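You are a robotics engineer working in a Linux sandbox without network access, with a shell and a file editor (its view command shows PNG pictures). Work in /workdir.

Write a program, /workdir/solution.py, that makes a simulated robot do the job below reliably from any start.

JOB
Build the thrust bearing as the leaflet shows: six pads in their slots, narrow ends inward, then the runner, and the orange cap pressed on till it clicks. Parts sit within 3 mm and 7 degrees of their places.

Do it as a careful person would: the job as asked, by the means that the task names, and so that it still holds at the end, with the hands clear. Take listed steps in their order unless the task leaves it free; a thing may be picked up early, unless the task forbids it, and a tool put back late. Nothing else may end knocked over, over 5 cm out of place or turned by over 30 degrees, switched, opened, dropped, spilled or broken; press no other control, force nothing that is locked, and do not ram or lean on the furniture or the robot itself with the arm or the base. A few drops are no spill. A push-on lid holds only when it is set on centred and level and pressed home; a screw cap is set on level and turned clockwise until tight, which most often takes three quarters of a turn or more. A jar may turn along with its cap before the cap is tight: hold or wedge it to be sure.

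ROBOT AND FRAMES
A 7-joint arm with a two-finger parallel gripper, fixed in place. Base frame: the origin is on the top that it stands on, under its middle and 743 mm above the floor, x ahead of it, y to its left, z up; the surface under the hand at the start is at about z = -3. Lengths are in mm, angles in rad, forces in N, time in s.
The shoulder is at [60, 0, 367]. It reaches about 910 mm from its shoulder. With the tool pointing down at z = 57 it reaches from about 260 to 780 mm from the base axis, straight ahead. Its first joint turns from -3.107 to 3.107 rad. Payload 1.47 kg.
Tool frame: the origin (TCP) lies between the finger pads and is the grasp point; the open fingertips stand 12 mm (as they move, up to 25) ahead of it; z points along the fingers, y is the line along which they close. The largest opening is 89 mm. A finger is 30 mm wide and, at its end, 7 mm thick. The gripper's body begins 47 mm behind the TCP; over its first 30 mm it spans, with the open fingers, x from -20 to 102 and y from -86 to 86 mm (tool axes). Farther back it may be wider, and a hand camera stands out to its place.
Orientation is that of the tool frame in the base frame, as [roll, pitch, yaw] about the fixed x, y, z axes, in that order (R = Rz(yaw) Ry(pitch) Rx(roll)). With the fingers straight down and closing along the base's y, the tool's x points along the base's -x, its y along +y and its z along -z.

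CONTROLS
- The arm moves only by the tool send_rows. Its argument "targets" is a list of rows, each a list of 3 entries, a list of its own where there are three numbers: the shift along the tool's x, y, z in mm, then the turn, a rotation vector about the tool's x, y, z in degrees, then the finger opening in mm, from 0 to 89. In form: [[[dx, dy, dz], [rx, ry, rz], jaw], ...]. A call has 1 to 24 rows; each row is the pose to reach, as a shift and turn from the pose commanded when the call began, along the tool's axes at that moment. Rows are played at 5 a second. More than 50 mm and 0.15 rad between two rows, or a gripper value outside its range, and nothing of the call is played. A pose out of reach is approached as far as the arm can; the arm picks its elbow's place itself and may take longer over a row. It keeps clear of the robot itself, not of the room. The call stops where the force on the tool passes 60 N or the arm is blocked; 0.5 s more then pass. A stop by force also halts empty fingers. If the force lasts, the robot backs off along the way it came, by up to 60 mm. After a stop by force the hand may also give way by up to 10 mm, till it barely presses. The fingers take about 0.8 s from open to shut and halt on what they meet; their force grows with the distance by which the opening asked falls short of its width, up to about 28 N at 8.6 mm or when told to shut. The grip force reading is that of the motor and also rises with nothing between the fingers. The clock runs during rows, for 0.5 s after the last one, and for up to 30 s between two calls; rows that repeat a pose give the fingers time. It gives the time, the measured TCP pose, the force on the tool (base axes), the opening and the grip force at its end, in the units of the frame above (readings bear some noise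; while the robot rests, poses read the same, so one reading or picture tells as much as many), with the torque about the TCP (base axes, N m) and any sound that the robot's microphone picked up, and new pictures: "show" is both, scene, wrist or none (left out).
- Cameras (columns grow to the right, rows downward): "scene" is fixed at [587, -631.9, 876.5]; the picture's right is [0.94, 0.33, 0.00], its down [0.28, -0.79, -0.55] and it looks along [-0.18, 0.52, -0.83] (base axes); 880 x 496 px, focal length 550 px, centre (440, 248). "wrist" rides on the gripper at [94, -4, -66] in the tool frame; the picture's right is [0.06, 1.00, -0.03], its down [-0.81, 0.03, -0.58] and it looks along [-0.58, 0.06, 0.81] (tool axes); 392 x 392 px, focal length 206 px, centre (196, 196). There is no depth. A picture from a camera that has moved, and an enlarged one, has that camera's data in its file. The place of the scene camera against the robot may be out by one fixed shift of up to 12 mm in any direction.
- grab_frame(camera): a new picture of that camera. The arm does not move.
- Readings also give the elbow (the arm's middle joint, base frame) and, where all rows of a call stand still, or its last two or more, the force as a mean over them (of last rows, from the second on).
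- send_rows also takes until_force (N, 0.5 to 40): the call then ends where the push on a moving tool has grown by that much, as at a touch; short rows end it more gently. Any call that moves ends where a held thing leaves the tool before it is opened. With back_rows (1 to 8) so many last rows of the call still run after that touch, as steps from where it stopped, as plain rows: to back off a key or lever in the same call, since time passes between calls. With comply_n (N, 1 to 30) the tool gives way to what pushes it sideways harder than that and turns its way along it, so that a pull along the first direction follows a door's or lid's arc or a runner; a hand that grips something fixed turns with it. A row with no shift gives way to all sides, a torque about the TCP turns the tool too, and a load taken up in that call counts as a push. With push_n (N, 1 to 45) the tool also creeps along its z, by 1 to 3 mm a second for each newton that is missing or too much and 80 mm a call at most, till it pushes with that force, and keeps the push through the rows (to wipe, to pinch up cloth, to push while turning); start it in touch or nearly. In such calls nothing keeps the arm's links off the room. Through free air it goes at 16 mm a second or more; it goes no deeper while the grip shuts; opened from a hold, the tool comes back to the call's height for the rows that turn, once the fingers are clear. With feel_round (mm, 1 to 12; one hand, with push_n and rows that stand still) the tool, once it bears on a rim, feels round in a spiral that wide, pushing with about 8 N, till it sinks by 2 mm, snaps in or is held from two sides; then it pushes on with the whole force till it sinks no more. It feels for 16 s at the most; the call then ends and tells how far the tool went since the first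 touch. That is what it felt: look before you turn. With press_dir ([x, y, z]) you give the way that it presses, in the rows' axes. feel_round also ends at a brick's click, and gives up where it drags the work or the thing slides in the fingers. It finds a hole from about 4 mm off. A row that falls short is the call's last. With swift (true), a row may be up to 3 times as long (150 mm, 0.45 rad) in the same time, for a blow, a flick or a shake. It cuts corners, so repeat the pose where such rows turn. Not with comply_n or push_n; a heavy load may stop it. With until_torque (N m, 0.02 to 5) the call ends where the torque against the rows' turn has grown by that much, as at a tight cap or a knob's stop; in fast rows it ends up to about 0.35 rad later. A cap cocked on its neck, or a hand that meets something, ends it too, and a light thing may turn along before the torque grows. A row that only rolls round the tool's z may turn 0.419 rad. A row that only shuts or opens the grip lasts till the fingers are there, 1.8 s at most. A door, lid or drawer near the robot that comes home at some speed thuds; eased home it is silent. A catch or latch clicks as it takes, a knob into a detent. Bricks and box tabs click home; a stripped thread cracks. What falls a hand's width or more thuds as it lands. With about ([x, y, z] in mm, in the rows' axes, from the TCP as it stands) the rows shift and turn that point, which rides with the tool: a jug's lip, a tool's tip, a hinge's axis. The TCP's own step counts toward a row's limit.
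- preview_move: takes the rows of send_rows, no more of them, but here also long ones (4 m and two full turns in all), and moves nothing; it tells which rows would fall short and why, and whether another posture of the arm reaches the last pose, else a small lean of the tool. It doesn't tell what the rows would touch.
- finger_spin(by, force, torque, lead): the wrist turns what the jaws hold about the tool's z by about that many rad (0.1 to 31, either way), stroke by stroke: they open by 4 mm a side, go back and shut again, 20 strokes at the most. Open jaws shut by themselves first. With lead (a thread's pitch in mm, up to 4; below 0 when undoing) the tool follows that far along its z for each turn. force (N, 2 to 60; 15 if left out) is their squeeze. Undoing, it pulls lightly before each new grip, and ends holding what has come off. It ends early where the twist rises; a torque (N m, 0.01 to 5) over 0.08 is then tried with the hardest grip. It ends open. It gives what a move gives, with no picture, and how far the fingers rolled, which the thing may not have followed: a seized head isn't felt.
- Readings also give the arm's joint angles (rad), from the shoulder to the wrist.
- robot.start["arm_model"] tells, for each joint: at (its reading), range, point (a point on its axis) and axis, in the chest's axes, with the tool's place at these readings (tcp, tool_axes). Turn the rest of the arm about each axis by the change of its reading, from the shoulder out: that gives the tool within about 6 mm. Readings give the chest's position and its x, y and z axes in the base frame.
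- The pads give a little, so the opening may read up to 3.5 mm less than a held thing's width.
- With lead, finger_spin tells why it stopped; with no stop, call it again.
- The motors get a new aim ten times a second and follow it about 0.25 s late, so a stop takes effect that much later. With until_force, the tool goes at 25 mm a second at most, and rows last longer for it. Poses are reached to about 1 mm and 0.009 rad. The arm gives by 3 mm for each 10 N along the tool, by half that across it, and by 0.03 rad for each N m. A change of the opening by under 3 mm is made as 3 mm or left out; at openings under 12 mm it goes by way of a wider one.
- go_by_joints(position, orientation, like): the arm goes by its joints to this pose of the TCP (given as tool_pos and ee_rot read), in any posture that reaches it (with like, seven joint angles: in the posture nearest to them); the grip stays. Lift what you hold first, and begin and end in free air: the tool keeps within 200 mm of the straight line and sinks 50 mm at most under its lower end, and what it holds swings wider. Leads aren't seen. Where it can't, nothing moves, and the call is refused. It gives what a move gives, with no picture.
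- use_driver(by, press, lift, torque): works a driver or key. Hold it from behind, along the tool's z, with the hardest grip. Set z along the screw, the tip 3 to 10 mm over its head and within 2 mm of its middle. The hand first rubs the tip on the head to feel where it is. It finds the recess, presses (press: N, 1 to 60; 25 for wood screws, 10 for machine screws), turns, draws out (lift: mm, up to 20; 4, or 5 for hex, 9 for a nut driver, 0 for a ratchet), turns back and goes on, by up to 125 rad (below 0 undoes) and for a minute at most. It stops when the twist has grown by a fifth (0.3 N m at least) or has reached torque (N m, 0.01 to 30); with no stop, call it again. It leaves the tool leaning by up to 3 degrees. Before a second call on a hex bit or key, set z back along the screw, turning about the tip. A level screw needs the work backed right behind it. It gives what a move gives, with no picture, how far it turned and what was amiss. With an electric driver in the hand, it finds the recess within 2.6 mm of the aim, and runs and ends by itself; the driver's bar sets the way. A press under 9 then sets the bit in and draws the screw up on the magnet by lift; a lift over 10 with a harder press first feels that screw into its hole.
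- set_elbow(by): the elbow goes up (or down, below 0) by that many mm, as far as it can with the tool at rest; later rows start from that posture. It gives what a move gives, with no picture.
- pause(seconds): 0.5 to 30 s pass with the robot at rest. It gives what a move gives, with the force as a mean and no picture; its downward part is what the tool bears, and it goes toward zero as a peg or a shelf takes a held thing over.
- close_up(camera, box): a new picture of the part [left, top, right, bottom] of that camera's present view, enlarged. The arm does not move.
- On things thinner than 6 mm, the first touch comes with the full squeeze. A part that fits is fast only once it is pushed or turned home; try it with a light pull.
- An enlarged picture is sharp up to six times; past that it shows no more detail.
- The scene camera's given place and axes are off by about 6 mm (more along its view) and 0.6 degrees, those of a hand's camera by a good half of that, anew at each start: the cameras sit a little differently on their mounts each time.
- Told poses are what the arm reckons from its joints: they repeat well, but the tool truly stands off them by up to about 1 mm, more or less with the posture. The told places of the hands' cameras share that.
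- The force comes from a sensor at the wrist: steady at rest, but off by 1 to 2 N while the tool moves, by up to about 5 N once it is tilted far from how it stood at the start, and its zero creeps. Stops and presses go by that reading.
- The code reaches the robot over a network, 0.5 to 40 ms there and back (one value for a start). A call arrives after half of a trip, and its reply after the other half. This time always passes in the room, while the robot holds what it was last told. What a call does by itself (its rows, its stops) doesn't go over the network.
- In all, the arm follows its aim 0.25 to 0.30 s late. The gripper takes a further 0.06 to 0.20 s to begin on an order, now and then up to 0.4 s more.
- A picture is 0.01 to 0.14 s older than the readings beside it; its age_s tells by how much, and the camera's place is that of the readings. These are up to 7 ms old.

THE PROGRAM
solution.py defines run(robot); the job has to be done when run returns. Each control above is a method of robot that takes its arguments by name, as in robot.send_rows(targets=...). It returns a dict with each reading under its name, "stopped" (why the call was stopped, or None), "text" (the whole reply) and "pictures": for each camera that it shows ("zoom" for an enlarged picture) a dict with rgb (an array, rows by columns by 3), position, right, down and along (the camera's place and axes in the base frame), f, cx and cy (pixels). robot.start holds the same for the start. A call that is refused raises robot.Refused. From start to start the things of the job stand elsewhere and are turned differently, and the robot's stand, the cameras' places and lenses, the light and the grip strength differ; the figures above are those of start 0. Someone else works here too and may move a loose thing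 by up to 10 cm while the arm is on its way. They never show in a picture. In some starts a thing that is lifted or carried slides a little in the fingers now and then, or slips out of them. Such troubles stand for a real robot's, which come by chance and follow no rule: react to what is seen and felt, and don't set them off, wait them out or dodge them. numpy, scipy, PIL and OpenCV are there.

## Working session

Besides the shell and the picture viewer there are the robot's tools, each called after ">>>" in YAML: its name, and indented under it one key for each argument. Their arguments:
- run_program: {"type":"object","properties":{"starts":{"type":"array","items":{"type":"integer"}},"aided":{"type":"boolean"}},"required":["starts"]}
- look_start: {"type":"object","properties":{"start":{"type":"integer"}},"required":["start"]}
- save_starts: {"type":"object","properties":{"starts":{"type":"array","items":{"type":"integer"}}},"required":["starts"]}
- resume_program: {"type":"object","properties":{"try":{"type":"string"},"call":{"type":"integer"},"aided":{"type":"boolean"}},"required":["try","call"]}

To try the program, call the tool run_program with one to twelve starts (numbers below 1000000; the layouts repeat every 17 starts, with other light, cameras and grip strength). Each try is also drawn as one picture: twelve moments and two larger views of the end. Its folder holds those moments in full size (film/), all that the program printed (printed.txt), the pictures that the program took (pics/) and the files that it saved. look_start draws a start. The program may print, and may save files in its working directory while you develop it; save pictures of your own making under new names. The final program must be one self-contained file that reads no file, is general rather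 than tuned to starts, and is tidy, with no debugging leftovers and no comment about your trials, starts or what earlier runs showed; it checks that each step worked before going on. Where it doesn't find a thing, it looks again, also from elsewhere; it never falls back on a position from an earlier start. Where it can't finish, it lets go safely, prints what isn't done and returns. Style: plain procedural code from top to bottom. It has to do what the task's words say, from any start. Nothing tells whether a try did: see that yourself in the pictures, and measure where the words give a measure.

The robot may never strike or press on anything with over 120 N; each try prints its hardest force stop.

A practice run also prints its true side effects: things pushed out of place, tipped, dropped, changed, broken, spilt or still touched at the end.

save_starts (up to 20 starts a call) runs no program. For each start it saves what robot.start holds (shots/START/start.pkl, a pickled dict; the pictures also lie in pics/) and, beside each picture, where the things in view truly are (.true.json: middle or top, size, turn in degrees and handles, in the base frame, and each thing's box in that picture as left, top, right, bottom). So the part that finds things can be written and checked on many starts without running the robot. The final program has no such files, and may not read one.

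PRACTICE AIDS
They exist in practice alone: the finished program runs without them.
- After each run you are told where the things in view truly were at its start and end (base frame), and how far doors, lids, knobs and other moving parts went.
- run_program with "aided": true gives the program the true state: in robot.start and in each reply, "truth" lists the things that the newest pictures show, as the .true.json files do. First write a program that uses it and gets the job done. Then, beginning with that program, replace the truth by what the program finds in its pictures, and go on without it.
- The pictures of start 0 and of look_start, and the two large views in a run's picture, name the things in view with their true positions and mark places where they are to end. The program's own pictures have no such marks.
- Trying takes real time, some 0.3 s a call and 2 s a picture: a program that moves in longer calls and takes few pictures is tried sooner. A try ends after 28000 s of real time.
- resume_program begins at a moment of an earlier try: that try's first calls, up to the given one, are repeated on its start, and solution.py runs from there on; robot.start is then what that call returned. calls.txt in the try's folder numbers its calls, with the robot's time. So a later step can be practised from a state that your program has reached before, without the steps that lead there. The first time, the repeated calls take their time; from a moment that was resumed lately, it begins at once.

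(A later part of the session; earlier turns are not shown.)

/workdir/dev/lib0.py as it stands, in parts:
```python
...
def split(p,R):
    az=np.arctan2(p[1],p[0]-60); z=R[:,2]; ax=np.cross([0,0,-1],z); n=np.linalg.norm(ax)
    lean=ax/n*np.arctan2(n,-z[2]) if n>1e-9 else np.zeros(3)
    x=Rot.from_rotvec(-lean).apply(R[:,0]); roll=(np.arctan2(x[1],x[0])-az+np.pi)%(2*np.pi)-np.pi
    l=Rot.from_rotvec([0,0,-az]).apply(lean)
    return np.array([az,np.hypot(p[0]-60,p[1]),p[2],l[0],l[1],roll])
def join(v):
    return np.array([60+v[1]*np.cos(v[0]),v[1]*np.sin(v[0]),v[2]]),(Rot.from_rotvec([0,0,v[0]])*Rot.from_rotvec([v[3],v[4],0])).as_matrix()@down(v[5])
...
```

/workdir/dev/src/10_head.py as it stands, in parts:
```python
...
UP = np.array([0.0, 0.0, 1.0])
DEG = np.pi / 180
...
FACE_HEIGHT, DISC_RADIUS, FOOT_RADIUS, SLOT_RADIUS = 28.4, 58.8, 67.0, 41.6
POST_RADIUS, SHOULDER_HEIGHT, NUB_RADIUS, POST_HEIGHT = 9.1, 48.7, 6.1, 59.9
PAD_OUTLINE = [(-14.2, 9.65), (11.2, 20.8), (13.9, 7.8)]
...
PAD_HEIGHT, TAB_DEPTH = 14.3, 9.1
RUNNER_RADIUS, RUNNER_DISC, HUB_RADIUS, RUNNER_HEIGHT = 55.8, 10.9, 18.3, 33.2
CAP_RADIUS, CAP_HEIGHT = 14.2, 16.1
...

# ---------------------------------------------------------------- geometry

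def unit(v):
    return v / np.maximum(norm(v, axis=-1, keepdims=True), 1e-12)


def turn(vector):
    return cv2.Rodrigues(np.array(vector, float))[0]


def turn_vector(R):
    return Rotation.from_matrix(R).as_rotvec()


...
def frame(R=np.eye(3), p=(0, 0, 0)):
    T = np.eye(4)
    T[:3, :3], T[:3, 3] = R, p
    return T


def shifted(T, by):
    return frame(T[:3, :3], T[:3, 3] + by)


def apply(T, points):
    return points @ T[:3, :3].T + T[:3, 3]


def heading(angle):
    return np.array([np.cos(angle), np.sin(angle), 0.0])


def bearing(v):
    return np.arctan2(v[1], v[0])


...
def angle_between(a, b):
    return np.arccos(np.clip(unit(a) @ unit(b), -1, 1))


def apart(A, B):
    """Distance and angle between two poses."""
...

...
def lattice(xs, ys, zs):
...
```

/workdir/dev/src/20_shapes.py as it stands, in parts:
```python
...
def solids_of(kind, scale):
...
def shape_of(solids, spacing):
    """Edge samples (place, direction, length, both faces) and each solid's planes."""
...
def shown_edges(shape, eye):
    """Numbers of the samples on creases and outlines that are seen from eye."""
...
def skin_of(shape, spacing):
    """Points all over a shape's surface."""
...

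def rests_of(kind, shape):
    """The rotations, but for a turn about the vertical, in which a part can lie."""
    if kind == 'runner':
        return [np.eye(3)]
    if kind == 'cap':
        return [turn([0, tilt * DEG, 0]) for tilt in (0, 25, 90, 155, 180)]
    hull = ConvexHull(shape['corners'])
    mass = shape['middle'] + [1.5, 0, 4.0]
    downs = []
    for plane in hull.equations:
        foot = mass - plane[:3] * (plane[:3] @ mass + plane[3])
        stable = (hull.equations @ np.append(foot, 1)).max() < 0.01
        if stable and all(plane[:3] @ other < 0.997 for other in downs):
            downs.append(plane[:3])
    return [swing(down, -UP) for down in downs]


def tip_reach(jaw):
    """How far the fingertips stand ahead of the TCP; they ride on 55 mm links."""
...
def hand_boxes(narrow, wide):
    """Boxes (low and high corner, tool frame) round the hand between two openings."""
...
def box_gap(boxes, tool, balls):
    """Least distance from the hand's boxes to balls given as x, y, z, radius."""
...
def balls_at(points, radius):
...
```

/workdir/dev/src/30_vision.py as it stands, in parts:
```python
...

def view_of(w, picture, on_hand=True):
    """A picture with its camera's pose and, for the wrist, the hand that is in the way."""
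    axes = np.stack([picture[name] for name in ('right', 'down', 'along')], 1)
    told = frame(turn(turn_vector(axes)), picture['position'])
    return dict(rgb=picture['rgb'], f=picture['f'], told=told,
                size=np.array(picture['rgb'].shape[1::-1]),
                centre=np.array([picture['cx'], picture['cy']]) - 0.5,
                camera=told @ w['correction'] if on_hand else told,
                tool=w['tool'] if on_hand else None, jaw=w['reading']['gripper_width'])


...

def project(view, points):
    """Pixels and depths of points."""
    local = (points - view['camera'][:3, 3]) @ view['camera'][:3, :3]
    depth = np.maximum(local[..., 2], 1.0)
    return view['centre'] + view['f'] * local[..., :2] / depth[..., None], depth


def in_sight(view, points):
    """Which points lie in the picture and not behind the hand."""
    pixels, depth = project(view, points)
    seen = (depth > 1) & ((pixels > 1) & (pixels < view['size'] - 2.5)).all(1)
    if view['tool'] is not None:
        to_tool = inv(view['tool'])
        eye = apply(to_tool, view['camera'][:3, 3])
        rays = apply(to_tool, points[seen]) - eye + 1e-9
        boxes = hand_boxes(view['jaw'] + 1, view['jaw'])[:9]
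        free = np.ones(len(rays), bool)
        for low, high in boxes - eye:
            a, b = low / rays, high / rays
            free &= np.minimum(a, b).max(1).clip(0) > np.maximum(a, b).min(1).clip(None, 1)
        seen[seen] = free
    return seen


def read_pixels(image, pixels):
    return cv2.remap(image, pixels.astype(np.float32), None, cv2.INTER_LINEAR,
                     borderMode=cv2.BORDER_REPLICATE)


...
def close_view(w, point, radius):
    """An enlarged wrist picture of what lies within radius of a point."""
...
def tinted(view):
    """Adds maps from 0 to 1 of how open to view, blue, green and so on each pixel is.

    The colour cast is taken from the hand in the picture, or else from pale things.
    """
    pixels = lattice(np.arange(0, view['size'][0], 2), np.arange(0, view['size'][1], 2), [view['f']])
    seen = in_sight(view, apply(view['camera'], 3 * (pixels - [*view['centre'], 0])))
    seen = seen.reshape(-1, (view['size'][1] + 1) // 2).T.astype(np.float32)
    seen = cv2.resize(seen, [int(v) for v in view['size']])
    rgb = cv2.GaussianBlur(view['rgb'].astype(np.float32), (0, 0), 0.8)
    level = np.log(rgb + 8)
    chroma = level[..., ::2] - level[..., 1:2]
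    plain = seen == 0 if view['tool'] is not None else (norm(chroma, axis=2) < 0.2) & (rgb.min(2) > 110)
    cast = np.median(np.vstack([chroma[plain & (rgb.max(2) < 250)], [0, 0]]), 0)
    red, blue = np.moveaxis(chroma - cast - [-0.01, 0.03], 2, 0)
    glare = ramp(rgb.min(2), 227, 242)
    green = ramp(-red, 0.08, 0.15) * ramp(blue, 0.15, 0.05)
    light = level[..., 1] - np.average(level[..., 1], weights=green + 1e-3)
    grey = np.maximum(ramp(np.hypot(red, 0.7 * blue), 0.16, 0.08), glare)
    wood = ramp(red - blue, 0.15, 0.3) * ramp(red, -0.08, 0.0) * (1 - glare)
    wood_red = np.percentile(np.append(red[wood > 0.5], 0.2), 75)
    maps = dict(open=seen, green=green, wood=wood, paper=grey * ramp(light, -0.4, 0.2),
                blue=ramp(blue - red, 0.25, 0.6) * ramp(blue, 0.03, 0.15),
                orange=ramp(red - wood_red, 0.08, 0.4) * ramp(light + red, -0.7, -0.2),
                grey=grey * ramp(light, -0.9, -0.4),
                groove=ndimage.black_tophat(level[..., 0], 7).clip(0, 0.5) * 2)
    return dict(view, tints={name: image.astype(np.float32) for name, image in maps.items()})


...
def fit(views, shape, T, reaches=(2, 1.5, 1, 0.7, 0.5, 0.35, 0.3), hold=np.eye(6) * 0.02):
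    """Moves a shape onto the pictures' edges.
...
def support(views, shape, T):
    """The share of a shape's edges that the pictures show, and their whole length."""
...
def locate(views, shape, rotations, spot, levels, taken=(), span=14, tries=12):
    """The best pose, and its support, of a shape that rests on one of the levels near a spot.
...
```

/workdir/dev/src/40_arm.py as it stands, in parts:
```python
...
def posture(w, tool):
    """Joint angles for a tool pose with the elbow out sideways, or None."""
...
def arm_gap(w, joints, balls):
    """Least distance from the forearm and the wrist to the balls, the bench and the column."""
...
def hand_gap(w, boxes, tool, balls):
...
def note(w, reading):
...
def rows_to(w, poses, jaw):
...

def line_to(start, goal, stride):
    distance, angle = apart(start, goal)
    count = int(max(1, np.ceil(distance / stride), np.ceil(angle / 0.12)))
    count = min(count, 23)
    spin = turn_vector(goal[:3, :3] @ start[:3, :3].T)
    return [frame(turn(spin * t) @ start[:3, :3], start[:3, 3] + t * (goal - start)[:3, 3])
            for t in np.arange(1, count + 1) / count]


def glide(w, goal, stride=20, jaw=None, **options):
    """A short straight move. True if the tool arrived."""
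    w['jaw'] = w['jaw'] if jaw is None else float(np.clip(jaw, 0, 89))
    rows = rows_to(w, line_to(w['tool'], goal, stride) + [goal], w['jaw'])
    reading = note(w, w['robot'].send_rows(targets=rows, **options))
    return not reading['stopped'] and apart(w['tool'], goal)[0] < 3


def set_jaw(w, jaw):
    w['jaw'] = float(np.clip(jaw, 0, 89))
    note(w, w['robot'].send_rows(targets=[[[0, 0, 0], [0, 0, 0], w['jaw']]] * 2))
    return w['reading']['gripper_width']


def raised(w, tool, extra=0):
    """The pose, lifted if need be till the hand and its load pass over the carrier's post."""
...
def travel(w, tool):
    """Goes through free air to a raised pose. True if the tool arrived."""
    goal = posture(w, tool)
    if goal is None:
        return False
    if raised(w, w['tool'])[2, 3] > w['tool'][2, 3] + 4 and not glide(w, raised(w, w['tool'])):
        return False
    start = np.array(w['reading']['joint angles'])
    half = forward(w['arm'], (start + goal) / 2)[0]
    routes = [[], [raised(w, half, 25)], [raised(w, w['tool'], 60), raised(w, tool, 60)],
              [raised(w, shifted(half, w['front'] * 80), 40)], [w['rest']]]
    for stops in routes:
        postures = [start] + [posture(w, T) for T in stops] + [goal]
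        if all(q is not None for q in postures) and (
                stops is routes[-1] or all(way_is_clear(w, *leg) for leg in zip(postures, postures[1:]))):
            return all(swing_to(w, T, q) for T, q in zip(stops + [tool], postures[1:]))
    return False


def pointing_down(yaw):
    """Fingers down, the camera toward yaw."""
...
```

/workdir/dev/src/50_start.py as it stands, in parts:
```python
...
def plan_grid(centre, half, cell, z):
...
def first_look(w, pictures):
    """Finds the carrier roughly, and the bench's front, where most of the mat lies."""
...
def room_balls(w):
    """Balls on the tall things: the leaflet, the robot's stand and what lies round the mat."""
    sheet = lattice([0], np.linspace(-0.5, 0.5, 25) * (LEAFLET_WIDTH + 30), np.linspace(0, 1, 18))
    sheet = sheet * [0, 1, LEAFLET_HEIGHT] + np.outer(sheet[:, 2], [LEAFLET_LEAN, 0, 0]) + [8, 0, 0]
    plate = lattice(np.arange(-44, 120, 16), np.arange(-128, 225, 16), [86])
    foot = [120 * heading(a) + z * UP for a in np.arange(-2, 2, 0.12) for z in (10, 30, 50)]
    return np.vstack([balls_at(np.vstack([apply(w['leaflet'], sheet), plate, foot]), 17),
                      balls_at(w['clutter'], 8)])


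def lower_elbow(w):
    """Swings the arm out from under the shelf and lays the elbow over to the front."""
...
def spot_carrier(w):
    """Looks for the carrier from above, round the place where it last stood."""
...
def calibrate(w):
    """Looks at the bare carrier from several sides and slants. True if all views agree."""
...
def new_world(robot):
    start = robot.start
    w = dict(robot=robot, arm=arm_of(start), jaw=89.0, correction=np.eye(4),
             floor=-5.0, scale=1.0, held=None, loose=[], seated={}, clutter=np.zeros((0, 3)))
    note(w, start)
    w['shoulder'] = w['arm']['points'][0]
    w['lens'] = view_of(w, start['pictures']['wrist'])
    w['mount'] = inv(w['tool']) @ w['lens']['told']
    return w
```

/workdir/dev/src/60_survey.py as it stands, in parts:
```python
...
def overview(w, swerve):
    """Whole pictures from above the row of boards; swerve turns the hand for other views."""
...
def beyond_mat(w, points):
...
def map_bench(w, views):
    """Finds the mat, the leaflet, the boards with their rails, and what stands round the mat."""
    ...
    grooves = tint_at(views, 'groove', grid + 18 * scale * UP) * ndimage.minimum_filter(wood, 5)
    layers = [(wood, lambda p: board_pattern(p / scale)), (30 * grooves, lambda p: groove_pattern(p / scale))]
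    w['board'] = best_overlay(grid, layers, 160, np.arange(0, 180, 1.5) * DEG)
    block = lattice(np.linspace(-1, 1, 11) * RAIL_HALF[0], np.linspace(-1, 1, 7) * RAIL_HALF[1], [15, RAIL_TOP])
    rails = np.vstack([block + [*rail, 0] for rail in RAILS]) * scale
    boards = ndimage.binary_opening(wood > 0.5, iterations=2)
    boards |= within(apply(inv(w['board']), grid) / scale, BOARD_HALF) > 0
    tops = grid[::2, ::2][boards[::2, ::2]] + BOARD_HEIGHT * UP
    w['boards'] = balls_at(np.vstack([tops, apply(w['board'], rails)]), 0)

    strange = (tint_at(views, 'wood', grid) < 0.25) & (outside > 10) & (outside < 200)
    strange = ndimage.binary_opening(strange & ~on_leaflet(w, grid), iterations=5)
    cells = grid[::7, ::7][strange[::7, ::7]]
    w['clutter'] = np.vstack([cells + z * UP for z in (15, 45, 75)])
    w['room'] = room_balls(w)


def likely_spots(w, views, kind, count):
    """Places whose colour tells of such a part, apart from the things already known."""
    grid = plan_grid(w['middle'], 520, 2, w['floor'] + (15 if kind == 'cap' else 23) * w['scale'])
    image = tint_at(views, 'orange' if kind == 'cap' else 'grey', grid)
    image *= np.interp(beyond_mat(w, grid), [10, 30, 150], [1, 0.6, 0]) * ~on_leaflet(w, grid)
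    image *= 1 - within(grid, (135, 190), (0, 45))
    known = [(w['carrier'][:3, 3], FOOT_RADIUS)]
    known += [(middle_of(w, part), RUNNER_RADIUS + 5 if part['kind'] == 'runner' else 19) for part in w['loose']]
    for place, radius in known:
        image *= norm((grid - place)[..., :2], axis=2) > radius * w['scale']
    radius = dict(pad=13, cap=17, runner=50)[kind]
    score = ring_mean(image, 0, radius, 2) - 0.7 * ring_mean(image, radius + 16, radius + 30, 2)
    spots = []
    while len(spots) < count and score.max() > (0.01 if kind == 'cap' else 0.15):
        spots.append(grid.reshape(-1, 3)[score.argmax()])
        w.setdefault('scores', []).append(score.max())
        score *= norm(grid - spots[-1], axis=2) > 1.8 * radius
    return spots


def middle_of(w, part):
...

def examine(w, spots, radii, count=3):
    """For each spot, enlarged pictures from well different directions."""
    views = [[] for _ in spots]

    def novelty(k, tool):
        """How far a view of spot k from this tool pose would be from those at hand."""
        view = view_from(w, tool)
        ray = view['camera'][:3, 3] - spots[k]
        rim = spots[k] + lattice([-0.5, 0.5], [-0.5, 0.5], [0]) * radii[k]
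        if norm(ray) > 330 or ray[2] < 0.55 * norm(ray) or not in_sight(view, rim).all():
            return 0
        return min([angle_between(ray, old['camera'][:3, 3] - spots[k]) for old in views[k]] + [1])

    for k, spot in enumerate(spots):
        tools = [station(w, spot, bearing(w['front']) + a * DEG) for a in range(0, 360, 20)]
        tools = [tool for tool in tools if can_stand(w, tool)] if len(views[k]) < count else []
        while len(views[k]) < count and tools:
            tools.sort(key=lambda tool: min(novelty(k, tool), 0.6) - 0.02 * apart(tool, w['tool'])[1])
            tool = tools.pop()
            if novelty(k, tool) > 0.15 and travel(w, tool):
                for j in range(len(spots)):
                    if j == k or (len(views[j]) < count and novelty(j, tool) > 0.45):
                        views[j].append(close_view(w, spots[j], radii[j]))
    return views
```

View /tmp/a.png

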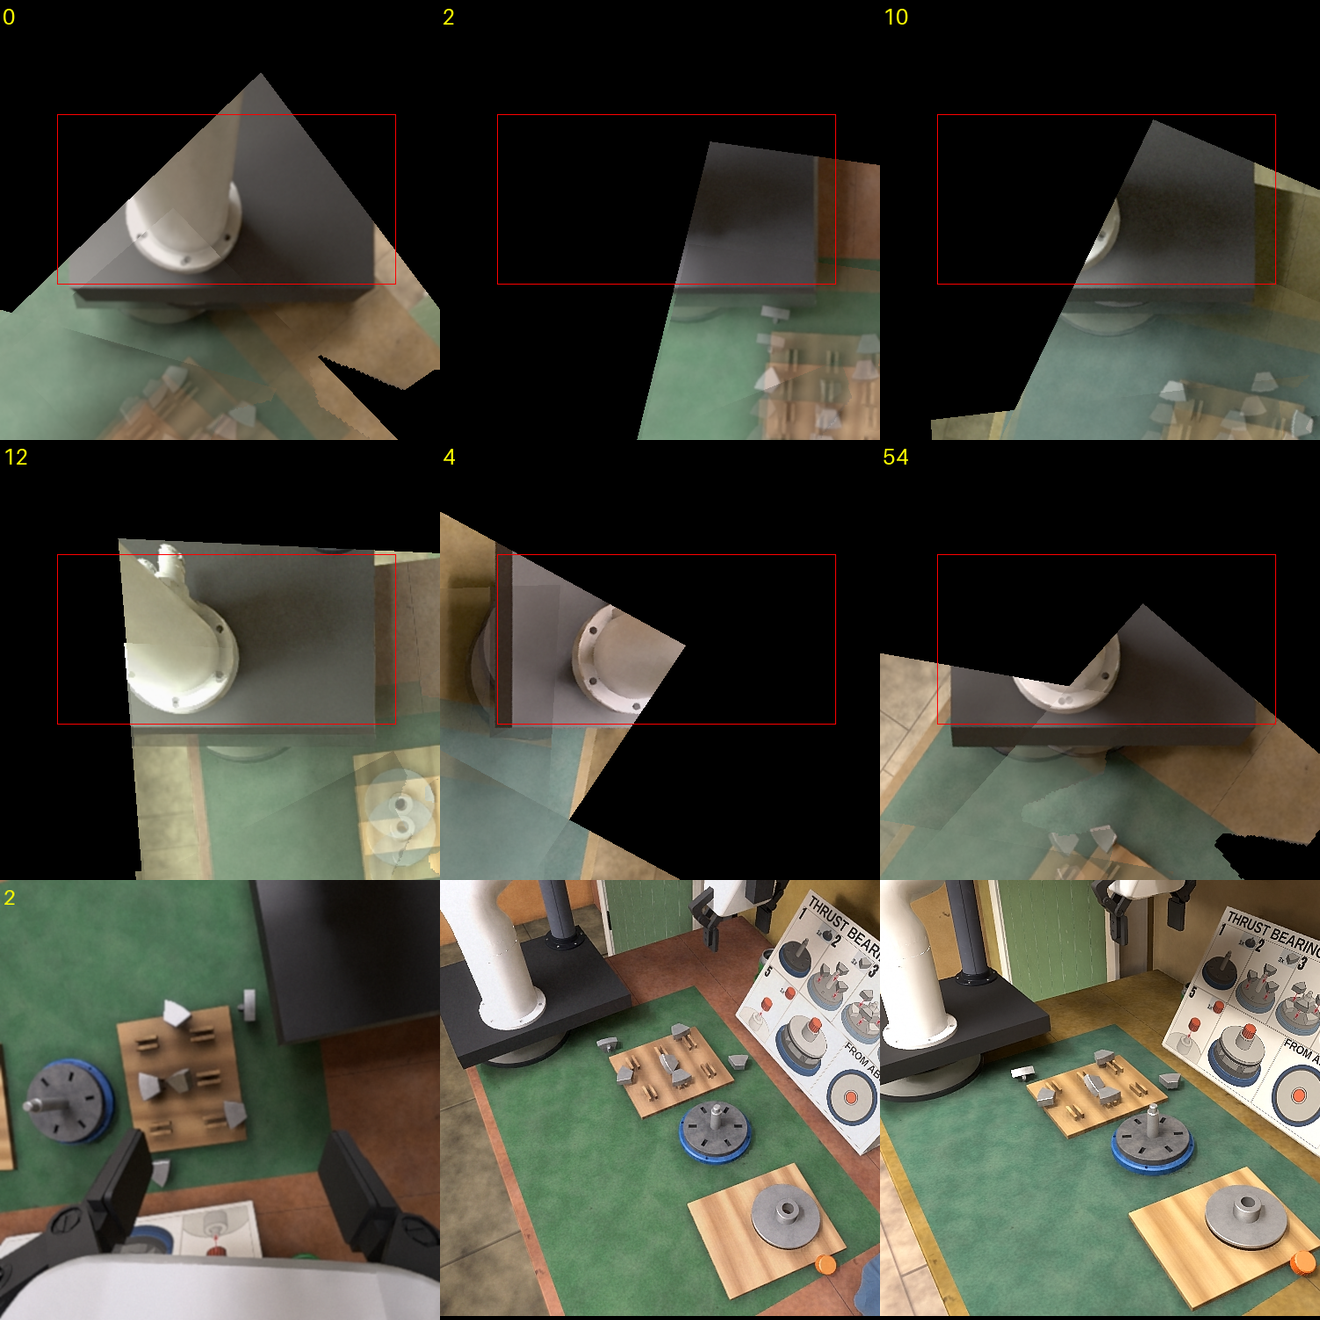

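```bash
cd /workdir/dev; python3 - <<'EOF'
p='src/30_vision.py'; s=open(p).read()
a=s.index('def view_of('); b=s.index('def project(')
s=s[:a]+'''def screens(w):
    """The hand and its load as boxes, each set with its pose in the tool frame."""
    jaw = w['reading']['gripper_width']
    sets = [(np.eye(4), hand_boxes(jaw + 1, jaw)[:9])]
    if w['held']:
        solids = solids_of(w['held']['kind'], w['scale'])
        sets.append((w['held']['grip'], np.array([(s.min((0, 1)), s.max((0, 1))) for s in solids])))
    return sets


def view_of(w, picture, on_hand=True):
    """A picture with its camera's pose and, for the wrist, what is in the way."""
    axes = np.stack([picture[name] for name in ('right', 'down', 'along')], 1)
    told = frame(turn(turn_vector(axes)), picture['position'])
    return dict(rgb=picture['rgb'], f=picture['f'], told=told, tool=w['tool'],
                size=np.array(picture['rgb'].shape[1::-1]),
                centre=np.array([picture['cx'], picture['cy']]) - 0.5,
                camera=told @ w['correction'] if on_hand else told,
                screens=screens(w) if on_hand else [])


def view_from(w, tool):
    """The geometry of a whole wrist picture with the tool at a pose."""
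    return dict(w['lens'], camera=tool @ w['mount'] @ w['correction'], tool=tool, screens=screens(w))


'''+s[b:]
a=s.index("    if view['tool'] is not None:\n        to_tool"); b=s.index('def read_pixels')
s=s[:a]+'''    for pose, boxes in view['screens']:
        to_local = inv(view['tool'] @ pose)
        eye = apply(to_local, view['camera'][:3, 3])
        rays = apply(to_local, points[seen]) - eye + 1e-9
        free = np.ones(len(rays), bool)
        for low, high in boxes - eye:
            a, b = low / rays, high / rays
            free &= np.minimum(a, b).max(1).clip(0) > np.maximum(a, b).min(1).clip(None, 1)
        seen[seen] = free
    return seen


'''+s[b:]
s=s.replace("if view['tool'] is not None else","if view['screens'] else")
open(p,'w').write(s)

p='src/40_arm.py'; s=open(p).read()
a=s.index('def line_to('); b=s.index('def set_jaw')
s=s[:a]+'''def line_to(start, goal, stride):
    distance, angle = apart(start, goal)
    count = int(np.clip(np.ceil(max(distance / stride, angle / 0.12)), 1, 18))
    spin = turn_vector(goal[:3, :3] @ start[:3, :3].T)
    return [frame(turn(spin * t) @ start[:3, :3], start[:3, 3] + t * (goal - start)[:3, 3])
            for t in np.arange(1, count + 1) / count]


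def glide(w, goal, stride=20, **options):
    """A short straight move. True if the tool arrived."""
    rows = rows_to(w, line_to(w['tool'], goal, stride) + [goal], w['jaw'])
    reading = note(w, w['robot'].send_rows(targets=rows, **options))
    return not reading['stopped'] and apart(w['tool'], goal)[0] < 4


'''+s[b:]
s=s.replace("glide(w, raised(w, w['tool'])):","glide(w, raised(w, w['tool']), 12):")
open(p,'w').write(s)

p='src/50_start.py'; s=open(p).read()
s=s.replace("plate = lattice(np.arange(-44, 120, 16), np.arange(-128, 225, 16), [86])","plate = lattice(np.linspace(-50, 125, 14), np.linspace(-116, 204, 25), [76, 88])")
open(p,'w').write(s)

p='src/20_shapes.py'; s=open(p).read()
a=s.index('def rests_of'); b=s.index('    hull = ConvexHull')
s=s[:a]+'''def rests_of(kind, shape):
    """The rotations, but for a turn about the vertical, in which a part can lie."""
    if kind != 'pad':
        tilts = dict(cap=(0, 25, 90, 155, 180), runner=(0, 10, 22))[kind]
        return [turn([0, tilt * DEG, 0]) for tilt in tilts]
'''+s[b:]
open(p,'w').write(s)

p='src/60_survey.py'; s=open(p).read()
s+='''def spun(rests, step):
    return [turn(UP * yaw * DEG) @ R for R in rests for yaw in range(0, 360, step)]


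def sight_radius(w, kind):
    return w['shapes'][kind]['radius'] + 16


def identify(w, kind, spot, views):
    """Adds a part of that kind to the loose ones if the views show one at the spot."""
    shape, scale = w['shapes'][kind], w['scale']
    heights = [0, 3.5, 7, 10.5, 14, 17, 20]
    if norm((spot - w['carrier'][:3, 3])[:2]) < (FOOT_RADIUS + 15) * scale:
        heights = np.arange(0, 62, 3.5)
    taken = [middle_of(w, part) for part in w['loose']]
    for levels in (heights[:4], heights):
        pose, share = locate(views, shape, spun(rests_of(kind, shape), 10), spot,
                             w['floor'] + np.array(levels), taken)
        part = dict(kind=kind, pose=pose, views=views, misses=0)
        others = taken + [apply(w['carrier'], seat['pose'][:3, 3]) for seat in w['seats'] if seat['done']]
        if share > 0.55 and all(norm(middle_of(w, part) - other) > 12 for other in others):
            w['loose'].append(part)
            return True
    return False


def missing(w, kind):
    """How many parts of a kind are neither seated nor known to lie somewhere."""
    open_seats = [seat for seat in w['seats'] if seat['kind'] == kind and not seat['done']]
    return len(open_seats) - sum(part['kind'] == kind for part in w['loose'])


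def search(w, kind, spots):
    spots = sorted(spots, key=lambda spot: norm(spot - w['tool'][:3, 3]))
    for spot, views in zip(spots, examine(w, spots, sight_radius(w, kind))):
        if missing(w, kind):
            identify(w, kind, spot, views)


def survey(w, swerve):
    """Maps the bench and looks closely wherever a missing part may lie."""
    views = overview(w, swerve)
    w['overviews'] += views
    if not views:
        return
    map_bench(w, w['overviews'])
    for kind in ('runner', 'cap', 'pad'):
        for spare in (0, 3):
            if missing(w, kind):
                search(w, kind, likely_spots(w, views, kind, missing(w, kind) + spare))


def forget(w, part):
    w['loose'] = [other for other in w['loose'] if other is not part]


def look_again(w, part):
    """Finds a part anew near its last place; if it is not there, it counts as missing."""
    forget(w, part)
    search(w, part['kind'], [middle_of(w, part)])


def model(w, kind):
    """Makes a kind's shape; the carrier's takes in what is seated on it."""
    solids = solids_of(kind, w['scale'])
    for seat in w['seats'] if kind == 'carrier' else []:
        if seat['done']:
            solids += [apply(seat['pose'], solid) for solid in solids_of(seat['kind'], w['scale'])]
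    shape = shape_of(solids, 2 if kind in ('pad', 'cap') else 3)
    w['shapes'][kind] = dict(shape, skin=skin_of(shape, 4))


def find_carrier(w):
    """Measures the carrier from two sides, at its last place or else wherever it now stands."""
    for attempt in range(3):
        if attempt == 0 or spot_carrier(w):
            shape, R, face = w['shapes']['carrier'], w['carrier'][:3, :3], w['carrier'][2, 3]
            spot = apply(w['carrier'], shape['middle'])
            views = examine(w, [spot - 12 * UP], 85, 2)[0]
            level = face + shape['corners'][:, 2].min()
            pose, share = locate(views, shape, spun([R], 4), spot, [level], span=24, tries=6)
            if share > 0.45 and abs(pose[2, 3] - face) < 3 and pose[2, 2] > 0.995:
                upright = frame(turn(UP * bearing(pose[:3, 0])), [*pose[:2, 3], face])
                w['carrier'] = fit(views, shape, upright, hold=ON_BENCH)
                return True
    return False


'''
s=s.replace("def examine(w, spots, radii, count=3)","def examine(w, spots, radius, count=3)").replace("radii[k]","radius").replace("radii[j]","radius").replace("        w.setdefault('scores', []).append(score.max())\n","")
open(p,'w').write(s)
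p='src/10_head.py'; s=open(p).read()
s=s.replace("\n\n# ---------------------------------------------------------------- geometry","""
# Stiffness for fitting a thing that can only slide and turn on the bench.
ON_BENCH = np.diag([0.02, 0.02, 1e5, 1e5, 1e5, 0.02])


# ---------------------------------------------------------------- geometry""")
open(p,'w').write(s)
p='src/50_start.py'; s=open(p).read()
s=s.replace("seated={}, clutter","seats=[], shapes={}, overviews=[], clutter")
open(p,'w').write(s)
EOF
cat > src/70_plan.py <<'EOF'
# ---------------------------------------------------------------- choosing grips

def pinches_of(kind):
    """The ways to pinch a part: closing direction, middle, width and a cost."""
    if kind != 'pad':
        height, radius = dict(cap=(CAP_HEIGHT / 2, CAP_RADIUS), runner=(RUNNER_DISC + 11, HUB_RADIUS))[kind]
        return [(heading(yaw * DEG), height * UP, 2 * radius, 0) for yaw in range(0, 180, 15)]
    inner, corner, outer = [np.array([x, y, PAD_HEIGHT / 2]) for x, y in PAD_OUTLINE]
    normal = np.cross(UP, unit(corner - inner))
    across = 2 * corner[1] * normal[1]
    middle = corner * [1, -1, 1] + normal * across / 2
    return [(heading(np.pi / 2), corner * [1, 0, 1], 2 * corner[1], 0),
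            (heading(0), (inner + outer) / 2 * [1, 0, 1], outer[0] - inner[0], 0),
            (normal, middle, across, 0.5), (normal * [1, -1, 1], middle * [1, -1, 1], across, 0.5),
            (UP, UP * (PAD_HEIGHT - TAB_DEPTH) / 2, PAD_HEIGHT + TAB_DEPTH, 1.5)]


def grips_of(kind, scale):
    """Tool poses in a part's frame, each with the width held and a cost."""
    grips = []
    for closing, middle, width, cost in pinches_of(kind):
        approach = -UP if abs(closing[2]) < 0.5 else heading(0)
        for angle, y in itertools.product([0] if kind == 'runner' else range(0, 360, 10), (closing, -closing)):
            z = turn(closing * angle * DEG) @ approach
            R = np.column_stack([np.cross(y, z), y, z])
            for (depth, shallow), aside in itertools.product(
                    ((7, 0), (4, 0.15), (1.5, 1)), (0, 4.5, -4.5, 9, -9) if kind == 'pad' else (0, 5, -5)):
                place = middle * scale + R @ [aside, 0, depth * scale - tip_reach(width * scale)]
                grips.append(dict(tool=frame(R, place), width=width * scale,
                                  cost=cost + shallow + (aside / 10) ** 2))
    return grips


def lean_cost(tool):
    lean = np.arccos(np.clip(-tool[..., 2, 2], -1, 1))
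    return np.where(lean < 66 * DEG, (lean / (40 * DEG)) ** 2, np.inf)


def backed(tool, distance=32):
    return tool @ frame(p=[0, 0, -distance])


def things_near(w, place, but):
    """Points on the boards, the carrier and the other parts that a hand at a place could meet."""
    foot = [FOOT_RADIUS * heading(a) - 14 * UP for a in np.arange(0, 6.28, 0.06)]
    carrier = np.vstack([w['shapes']['carrier']['skin'], np.array(foot) * w['scale']])
    points = np.vstack([w['boards'], apply(w['carrier'], carrier)] + [
        apply(part['pose'], w['shapes'][part['kind']]['skin']) for part in w['loose'] if part is not but])
    distance = norm(points - place, axis=1)
    return np.vstack([balls_at(points[distance < 55], 0),
                      balls_at(points[(distance >= 55) & (distance < 190)][::7], 4)])


def stance_cost(w, tool, width, spread, things):
    """How poor a tool pose is for gripping or letting go; infinite if it can't be had."""
    boxes = hand_boxes(width, width + spread)
    gap = hand_gap(w, boxes, tool, things)
    if gap < 0.8:
        return np.inf
    gap = min(gap, *[hand_gap(w, boxes, backed(tool, back), things) for back in (14, 32)])
    way = [tool, backed(tool), raised(w, backed(tool), 15)]
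    room = min(box_gap(boxes, T, w['room']) for T in way + [shifted(tool, 30 * UP)])
    if gap < 0.8 or room < 2:
        return np.inf
    for T in way:
        joints = posture(w, T)
        if joints is None or arm_gap(w, joints, w['room']) < 0:
            return np.inf
    return lean_cost(tool) + max(0, 3.5 - gap) ** 2 / 2 + max(0, 1 - room / 20) ** 2


def best_move(w, part, goals, limit=np.inf):
    """The cheapest grip that takes a part from where it lies to one of the goal poses."""
    grips, best = w['grips'][part['kind']], None
    tools = np.array([grip['tool'] for grip in grips])
    at_goal = np.min([lean_cost(goal @ tools) for goal in goals], 0)
    bounds = [grip['cost'] for grip in grips] + lean_cost(part['pose'] @ tools) + at_goal
    here = things_near(w, middle_of(w, part), part)
    there = [things_near(w, goal[:3, 3], part) for goal in goals]
    for k in np.argsort(bounds):
        if bounds[k] >= limit - 0.1:
            break
        grip, tool = grips[k], part['pose'] @ tools[k]
        cost = grip['cost'] + stance_cost(w, tool, grip['width'], GRIP_SPREAD, here)
        cost += 2 * sum(far < 12 and off < 0.4 for far, off in (apart(tool, bad) for bad in w['failed']))
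        for j in np.argsort([apart(tool, goal @ tools[k])[1] for goal in goals] if cost < limit else []):
            if cost + at_goal[k] < limit - 0.1:
                total = cost + stance_cost(w, goals[j] @ tools[k], grip['width'], RELEASE_SPREAD, there[j])
                if total < limit - 0.1:
                    limit, best = total, dict(part=part, grip=grip, goal=goals[j], cost=total)
    return best


def free_spot(w, part):
    """The place on the mat with the most room round it, within easy reach."""
    places = plan_grid(w['middle'], 360, 30, w['floor']).reshape(-1, 3)
    things = [w['boards'][::20], w['room'][::5, :3]]
    things += [[middle_of(w, other)] for other in w['loose'] if other is not part]
    room = norm((places[:, None] - np.vstack(things))[..., :2], axis=2).min(1)
    room = np.minimum(room, norm(places - w['carrier'][:3, 3], axis=1) - 70)
    reach = norm((places - w['shoulder'])[:, :2], axis=1)
    score = np.minimum(room, 150) - np.abs(reach - 440) / 3 - 5 * (beyond_mat(w, places) + 80).clip(0)
    return places[score.argmax()]


def layovers(w, part):
    """Sets of poses on the free mat in which to take a part anew, the most useful set first."""
    shape, spot = w['shapes'][part['kind']], free_spot(w, part)
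    rests = rests_of(part['kind'], shape)
    for low, high in ((0.999, 2), (-0.02, 0.02), (-2, -0.999)):
        rotations = spun([R for R in rests if low < R[2, 2] < high], 30)
        if rotations:
            yield [frame(R, spot - (shape['corners'] @ R[2]).min() * UP) for R in rotations]


def plan(w, seats):
    """The best move of a loose part into one of the seats, or else to a layover."""
    kind = seats[0]['kind']
    parts = [part for part in w['loose'] if part['kind'] == kind]
    turns = [np.eye(3)] if kind == 'pad' else spun([np.eye(3)], 30)
    goals = [w['carrier'] @ seat['pose'] @ frame(R) for seat in seats for R in turns]
    for limit in (4, 9, np.inf):
        best = None
        for part in parts:
            best = best_move(w, part, goals, best['cost'] if best else limit) or best
        if best:
            seat = min(seats, key=lambda seat: apart(w['carrier'] @ seat['pose'], best['goal'])[0])
            return dict(best, seat=seat, goal=inv(w['carrier']) @ best['goal'])
        for part in parts:
            for rank, poses in enumerate(layovers(w, part)):
                useful = part['pose'][2, 2] < poses[0][2, 2] - 0.01 or apart(part['pose'], poses[0])[0] > 50
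                best = useful and (rank == 0 or limit > 4) and best_move(w, part, poses, limit + 2)
                if best:
                    return dict(best, seat=None)
    return None


EOF
cat > src/80_handle.py <<'EOF'
# ---------------------------------------------------------------- handling

def rise(w, back=0):
    """Draws the hand back along the fingers, then lifts it to travelling height."""
    if back:
        glide(w, backed(w['tool'], back), 6)
    glide(w, raised(w, w['tool']), 12)


def still_held(w):
    return abs(w['reading']['gripper_width'] + 1.2 - w['held']['width']) < 3.5


def refit(w, part):
    """Measures a part again from where the hand is. False if it is no longer there."""
    shape = w['shapes'][part['kind']]
    view = close_view(w, middle_of(w, part), shape['radius'] + 8)
    pose = fit(part['views'] + [view], shape, part['pose'])
    if support([view], shape, pose)[0] < 0.45:
        return False
    part.update(pose=pose, views=part['views'][-3:] + [view])
    return True


def pick(w, part, grip):
    """Takes a part up. True if it is in the fingers."""
    tool = part['pose'] @ grip['tool']
    set_jaw(w, grip['width'] + GRIP_SPREAD)
    if not travel(w, raised(w, backed(tool))):
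        w['failed'].append(tool)
        return False
    if not refit(w, part):
        return False
    if glide(w, backed(part['pose'] @ grip['tool']), 5, until_force=5):
        if not refit(w, part):
            rise(w)
            return False
        tool = part['pose'] @ grip['tool']
        if glide(w, backed(tool, 20), 5, until_force=5) and glide(w, tool, 4, until_force=5):
            set_jaw(w, grip['width'] - SQUEEZE)
            w['held'] = dict(kind=part['kind'], grip=inv(w['tool']) @ part['pose'], width=grip['width'])
            if still_held(w):
                forget(w, part)
                glide(w, shifted(w['tool'], 14 * UP), 4)
                rise(w, 18)
                return True
            w['held'] = None
            set_jaw(w, grip['width'] + GRIP_SPREAD)
    w['failed'].append(tool)
    rise(w, 25)
    return False


def measure_held(w):
    """Finds how the part sits in the fingers, in case it slid. False if it is not seen there."""
    shape, expected = w['shapes'][w['held']['kind']], w['tool'] @ w['held']['grip']
    if not still_held(w):
        return False
    view = close_view(w, apply(expected, shape['middle']), shape['radius'] + 8)
    view['screens'] = view['screens'][:1]
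    tip = w['tool'] @ frame(p=[0, 0, tip_reach(w['held']['width']) - 5])
    slides = sorted(itertools.product((0, 4, -4), (0, 4, -4, 8), (0, 10, -10, 20, -20)), key=norm)
    best = (0, None)
    for aside, ahead, angle in slides:
        guess = tip @ frame(turn([0, angle * DEG, 0]), [aside, 0, ahead]) @ inv(tip) @ expected
        pose = fit([view], shape, guess, hold=np.eye(6) * 0.5)
        best = max(best, (support([view], shape, pose)[0], pose), key=lambda found: found[0])
        if best[0] > 0.7:
            break
    if best[0] > 0.45:
        w['held']['grip'] = inv(w['tool']) @ best[1]
    return best[0] > 0.45


def refit_carrier(w, views):
    """Measures the carrier again from where the hand is. False if it is no longer there."""
    shape = w['shapes']['carrier']
    views.append(close_view(w, w['carrier'][:3, 3], 64 * w['scale']))
    pose = fit(views, shape, w['carrier'], hold=ON_BENCH)
    share, length = support(views[-1:], shape, pose)
    if share > 0.45 and length > 80:
        w['carrier'] = pose
    return share > 0.45 or length <= 80


def tool_for(w, move):
    """The tool pose that brings the held part to the move's goal."""
    goal = w['carrier'] @ move['goal'] if move['seat'] else move['goal']
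    return goal @ inv(w['held']['grip'])


def lower(w, move, force):
    """Brings the held part over its goal and down till it bears. Gives the height left, or None."""
    kind, views = w['held']['kind'], []
    lead = LEADS[kind] * w['scale'] + 5 if move['seat'] else 8
    if not travel(w, raised(w, tool_for(w, move))):
        return None
    for stride in (5, 2):
        if not measure_held(w) or (move['seat'] and not refit_carrier(w, views)):
            return None
        tool = tool_for(w, move)
        boxes = hand_boxes(w['held']['width'], w['held']['width'] + 3)
        if hand_gap(w, boxes, tool, things_near(w, apply(tool, 20 * UP), None)) < -0.5:
            return None
        if not glide(w, shifted(tool, lead * UP), stride, until_force=5):
            return None
    glide(w, shifted(tool, -(1.5 + 0.3 * force) * UP), 2.5, until_force=force)
    return w['tool'][2, 3] - tool[2, 3] if still_held(w) else None


def let_go(w):
    """Opens a little and leaves. Gives the part as it should now lie."""
    held, w['held'] = w['held'], None
    part = dict(kind=held['kind'], pose=w['tool'] @ held['grip'], views=[])
    set_jaw(w, held['width'] + RELEASE_SPREAD)
    rise(w, 22)
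    return part


def lay_down(w, move):
    """Sets the held part on the free mat, as planned or else in any way that the hand can."""
    moves = [] if move['seat'] else [move]
    for poses in layovers(w, w['held']):
        options = [dict(seat=None, goal=pose) for pose in poses]
        things = things_near(w, poses[0][:3, 3], None)
        costs = [stance_cost(w, tool_for(w, option), w['held']['width'], RELEASE_SPREAD, things)
                 + 0.1 * apart(w['tool'], tool_for(w, option))[1] for option in options]
        moves += [options[k] for k in np.argsort(costs)[:2] if np.isfinite(costs[k])]
    for option in moves:
        if still_held(w) and lower(w, option, 4) is not None:
            w['loose'].append(let_go(w))
            return
        rise(w)


def insert(w, move):
    """Lowers the held part into its seat and lets go. True if it went in."""
    for attempt in range(4):
        left = lower(w, move, 10)
        if left is not None and left < (9 if move['seat']['kind'] == 'cap' else 2):
            let_go(w)
            return True
        rise(w)
        if not still_held(w) or (left is None and (attempt > 1 or not find_carrier(w))):
            break
    return False


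def press_cap(w, seat):
    """Presses on the cap's middle with shut fingers. True if it clicked."""
    set_jaw(w, 0)
    top = apply(w['carrier'] @ seat['pose'], CAP_HEIGHT * w['scale'] * UP)
    yaw = bearing(w['tool'][:3, 0])
    home = frame(pointing_down(yaw), top + tip_reach(0) * UP)
    if not travel(w, shifted(home, 30 * UP)):
        return False
    glide(w, shifted(home, -3 * UP), 3, until_force=6)
    heard = w['reading']['text']
    heard += note(w, w['robot'].send_rows(targets=[[[0, 0, 0], [0, 0, 0], 0]] * 15, push_n=45))['text']
    glide(w, shifted(w['tool'], 45 * UP), 5)
    return 'click' in heard


def seat_error(w, seat, views):
    """How far (mm, rad) a part is from its seat, and how well the views show it."""
    shape, place = w['shapes'][seat['kind']], w['carrier'] @ seat['pose']
    pose = fit(views, shape, place, hold=np.eye(6) * 0.5)
    distance, angle = apart(pose, place)
    return distance, angle if seat['kind'] == 'pad' else angle_between(pose[:3, 2], UP), support(views, shape, pose)[0]


EOF
cat > src/90_run.py <<'EOF'
# ---------------------------------------------------------------- the job

def get_ready(w):
    if not first_look(w, w['robot'].start['pictures']):
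        return False
    w['room'] = room_balls(w)
    if not lower_elbow(w) or not any(spot_carrier(w) and calibrate(w) for _ in range(4)):
        return False
    scale = w['scale']
    for k in (0, 2, 4, 1, 3, 5):
        pose = frame(turn(UP * k * np.pi / 3)) @ frame(p=[SLOT_RADIUS * scale, 0, 0])
        w['seats'].append(dict(kind='pad', step=k % 2, pose=pose, done=False))
    w['seats'].append(dict(kind='runner', step=2, pose=frame(p=PAD_HEIGHT * scale * UP), done=False))
    w['seats'].append(dict(kind='cap', step=3, pose=frame(p=SHOULDER_HEIGHT * scale * UP), done=False))
    for kind in ('pad', 'runner', 'cap', 'carrier'):
        model(w, kind)
    w['grips'] = {kind: grips_of(kind, scale) for kind in ('pad', 'runner', 'cap')}
    return True


def run(robot):
    w = new_world(robot)
    if not get_ready(w):
        print('Nothing is done: the carrier was not found.')
        return
    swerves = [0, 35, -35, 0, 70, -70]
    for _ in range(24):
        todo = [seat for seat in w['seats'] if not seat['done']]
        if not todo:
            break
        seats = [seat for seat in todo if seat['step'] == todo[0]['step']]
        if swerves and missing(w, seats[0]['kind']):
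            set_jaw(w, 89)
            survey(w, swerves.pop(0) * DEG)
        move = plan(w, seats)
        if move is None:
            break
        if not pick(w, move['part'], move['grip']):
            look_again(w, move['part'])
        elif move['seat'] and insert(w, move):
            seat = move['seat']
            if seat['kind'] == 'cap':
                press_cap(w, seat)
            seat_error(w, seat, [close_view(w, apply(w['carrier'], seat['pose'][:3, 3]), sight_radius(w, seat['kind']))])
            seat['done'] = True
            model(w, 'carrier')
        else:
            lay_down(w, move)
            w['held'] = None
EOF
python3 - <<'EOF'
p='src/10_head.py'; s=open(p).read()
s=s.replace("# Stiffness for fitting","""# How far the fingers open beyond a part's width to take it and to let it go, and how far
# short of it they are told to shut; how far above its seat a part begins to enter.
GRIP_SPREAD, RELEASE_SPREAD, SQUEEZE = 8.0, 4.5, 11.0
LEADS = dict(pad=TAB_DEPTH, runner=POST_HEIGHT - PAD_HEIGHT, cap=POST_HEIGHT - SHOULDER_HEIGHT)

# Stiffness for fitting""")
open(p,'w').write(s)
p='src/50_start.py'; s=open(p).read()
s=s.replace("overviews=[],","overviews=[], failed=[],")
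open(p,'w').write(s)
p='src/60_survey.py'; s=open(p).read()
s=s.replace("w['boards'] = balls_at(np.vstack([tops, apply(w['board'], rails)]), 0)","w['boards'] = np.vstack([tops, apply(w['board'], rails)])").replace(", misses=0","")
open(p,'w').write(s)
EOF
cat > dbg.py <<'EOF'
import pickle, time, traceback
from PIL import Image, ImageDraw
np.set_printoptions(suppress=True, precision=1, floatmode='fixed', linewidth=200)
_LOG=open('log.txt','w'); _S={'w':None,'n':0,'sup':None,'depth':0,'notes':[]}
def L(*a):
    print(f"[{_S['n']} {_S['w']['reading']['clock'] if _S['w'] else 0:.0f}s]"+' '*_S['depth'],*a,file=_LOG,flush=True)
def slim(v):
    if isinstance(v, dict): return {k: slim(x) for k, x in v.items() if k not in ('robot','tints','level','open','grain','pictures','maps','grips','shapes')}
    if isinstance(v, list): return [slim(x) for x in v]
    return v
class Spy:
    def __init__(s, robot): s.r=robot; s.start=robot.start; s.Refused=robot.Refused
    def __getattr__(s, name):
        def call(**kw):
            _S['n']+=1
            try: rep=getattr(s.r,name)(**kw)
            except s.r.Refused as e:
                L('REFUSED',name,np.round(kw.get('position',0)),str(e)[:70]); _S['notes'].append('refused'); raise
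            if rep.get('stopped') and 'as was asked' not in rep['stopped']: L('STOP',name,rep['stopped'][:90],rep.get('tool_pos')); _S['notes'].append('STOP:'+rep['stopped'][:25])
            for line in rep['text'].split('\n'):
                if any(k in line for k in ('sound','click','thud','out of reach','fall short')): L('TEXT',line[:160])
            if 'push_n' in kw: L('PUSH',rep['tool_pos'],rep['ft_force'])
            return rep
        return call
def ps(T): return f"{T[:3,3]} yaw{bearing(T[:3,0])/DEG:.0f} tilt{np.arccos(np.clip(T[2,2],-1,1))/DEG:.0f}"
def dd(A,B):
    return f"d{B[:3,3]-A[:3,3]} r{turn_vector(B[:3,:3]@A[:3,:3].T)/DEG}"
def overlay(tag,views,shape,T):
    ims=[]
    for v in views:
        im=Image.fromarray(v['rgb']); d=ImageDraw.Draw(im); P=apply(T,shape['points'][shown_edges(shape,apply(inv(T),v['camera'][:3,3]))])
        for u,x in project(v,P[in_sight(v,P)])[0]: d.point([u+.5,x+.5],fill=(255,0,0)); d.point([u+1.5,x+.5],fill=(255,0,0))
        ims.append(np.array(im))
    if ims: Image.fromarray(np.hstack(ims)).save(f"o{_S['n']:03d}_{tag}.jpg",quality=88)
def hook(name,after,before=None):
    f=globals()[name]
    def g(*a,**k):
        b=before(*a,**k) if before else None; t=time.process_time(); r=f(*a,**k); _S['dt']=time.process_time()-t
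        after(r,b,*a,**k); return r
    globals()[name]=g
def bad(tag,r=False):
    if not r: _S['notes'].append(tag)
def dump(tag,**k): pickle.dump(slim(dict(k,w=_S['w'])),open(f"d{_S['n']:03d}_{tag}.pkl",'wb'))
hook('new_world',lambda r,b,*a:_S.update(w=r))
hook('support',lambda r,b,views,shape,T:_S.update(sup=r,sv=(views,shape,T),nsup=_S.get('nsup',0)+1))
hook('calibrate',lambda r,b,w:(L('calibrate',r,w['correction'][:3,3],ps(w['carrier']),round(w['scale'],3)),bad('cal',r)))
hook('spot_carrier',lambda r,b,w:(L('spot_carrier',r,w['carrier'][:2,3]),bad('spot',r)))
hook('find_carrier',lambda r,b,w:(L('find_carrier',r,ps(w['carrier'])),bad('findcar',r)))
hook('map_bench',lambda r,b,w,v:(L('map',len(v),2*w['mat half'],'leaf mid',apply(w['leaflet'],np.array([96,0,0]))[:2],round(bearing(w['leaflet'][:3,0])/DEG-90),'board',ps(w['board']),len(w['clutter'])),dump('map')))
hook('locate',lambda r,b,views,shape,rot,spot,*a,**k:(L(' locate',spot,len(views),'->',ps(r[0]@frame(p=shape['middle'])),round(r[1],2),f"{_S['dt']:.1f}s"),overlay(f'loc{spot[0]:.0f}',views,shape,r[0])))
hook('survey',lambda r,b,w,s:(L('survey missing',[missing(w,k) for k in('pad','runner','cap')]),bad('survey')))
hook('plan',lambda r,b,w,seats:(L('PLAN',r and (r['part']['kind']+' '+ps(r['part']['pose'])+f" w{r['grip']['width']/w['scale']:.0f} g{r['grip']['cost']:.1f} cost{r['cost']:.1f} lean{np.arccos(-(r['part']['pose']@r['grip']['tool'])[2,2])/DEG:.0f}/{np.arccos(-(r['goal']@r['grip']['tool'])[2,2].clip(-1,1))/DEG:.0f} camx{r['grip']['tool'][0,0]:.1f} -> "+('SEAT' if r['seat'] else ps(r['goal']))),f"{_S['dt']:.1f}s"),bad('noplan',r),r and bad('lay',r['seat']),(not r or not r['seat']) and dump('plan')))
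hook('refit',lambda r,b,w,p:(L(' refit',r,round(_S['sup'][0],2),dd(b,p['pose'])),bad('refit',r),r or overlay('refit',*_S['sv'])),lambda w,p:p['pose'])
hook('pick',lambda r,b,w,p,g:(L(' pick',r,f"jaw {w['reading']['gripper_width']-g['width']:.1f} F{w['reading']['gripper_force']}"),bad('pick',r)))
hook('measure_held',lambda r,b,w:(L(' held',r,round(_S['sup'][0],2),_S['nsup']-b[1],dd(b[0],w['held']['grip']),f"jaw {w['reading']['gripper_width']-w['held']['width']:.1f}"),bad('held',r),overlay('held',_S['sv'][0],_S['sv'][1],w['tool']@w['held']['grip'])),lambda w:(w['held']['grip'],_S['nsup']))
hook('refit_carrier',lambda r,b,w,v:(L(' carrier',r,round(_S['sup'][0],2),round(_S['sup'][1]),dd(b,w['carrier'])),bad('car',r),overlay('car',*_S['sv'])),lambda w,v:w['carrier'])
hook('lower',lambda r,b,w,m,f:(L(' lower',r if r is None else round(r,1),dd(tool_for(w,m),w['tool']),w['reading']['ft_force'],bool(w['reading']['stopped'])),bad('lower',r is not None and (r<2 or w['held']['kind']=='cap'))))
hook('travel',lambda r,b,w,t:r or (L(' travel FAILED',ps(t),ps(w['tool'])),bad('travel')))
hook('press_cap',lambda r,b,w,s:(L(' press',r),bad('noclick',r)))
hook('seat_error',lambda r,b,w,s,v:(L(' seat',s['kind'],round(r[0],1),round(r[1]/DEG,1),round(r[2],2)),overlay('seat',*_S['sv'])))
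_run=run
def run(robot):
    try: _run(Spy(robot))
    except Exception: L(traceback.format_exc()); print(traceback.format_exc()[-600:]); dump('crash')
    w=_S['w']; print('done',sum(s['done'] for s in w['seats']),' '.join(_S['notes'])[:300])
EOF
python3 build.py dbg
```

```text
(no output)
```

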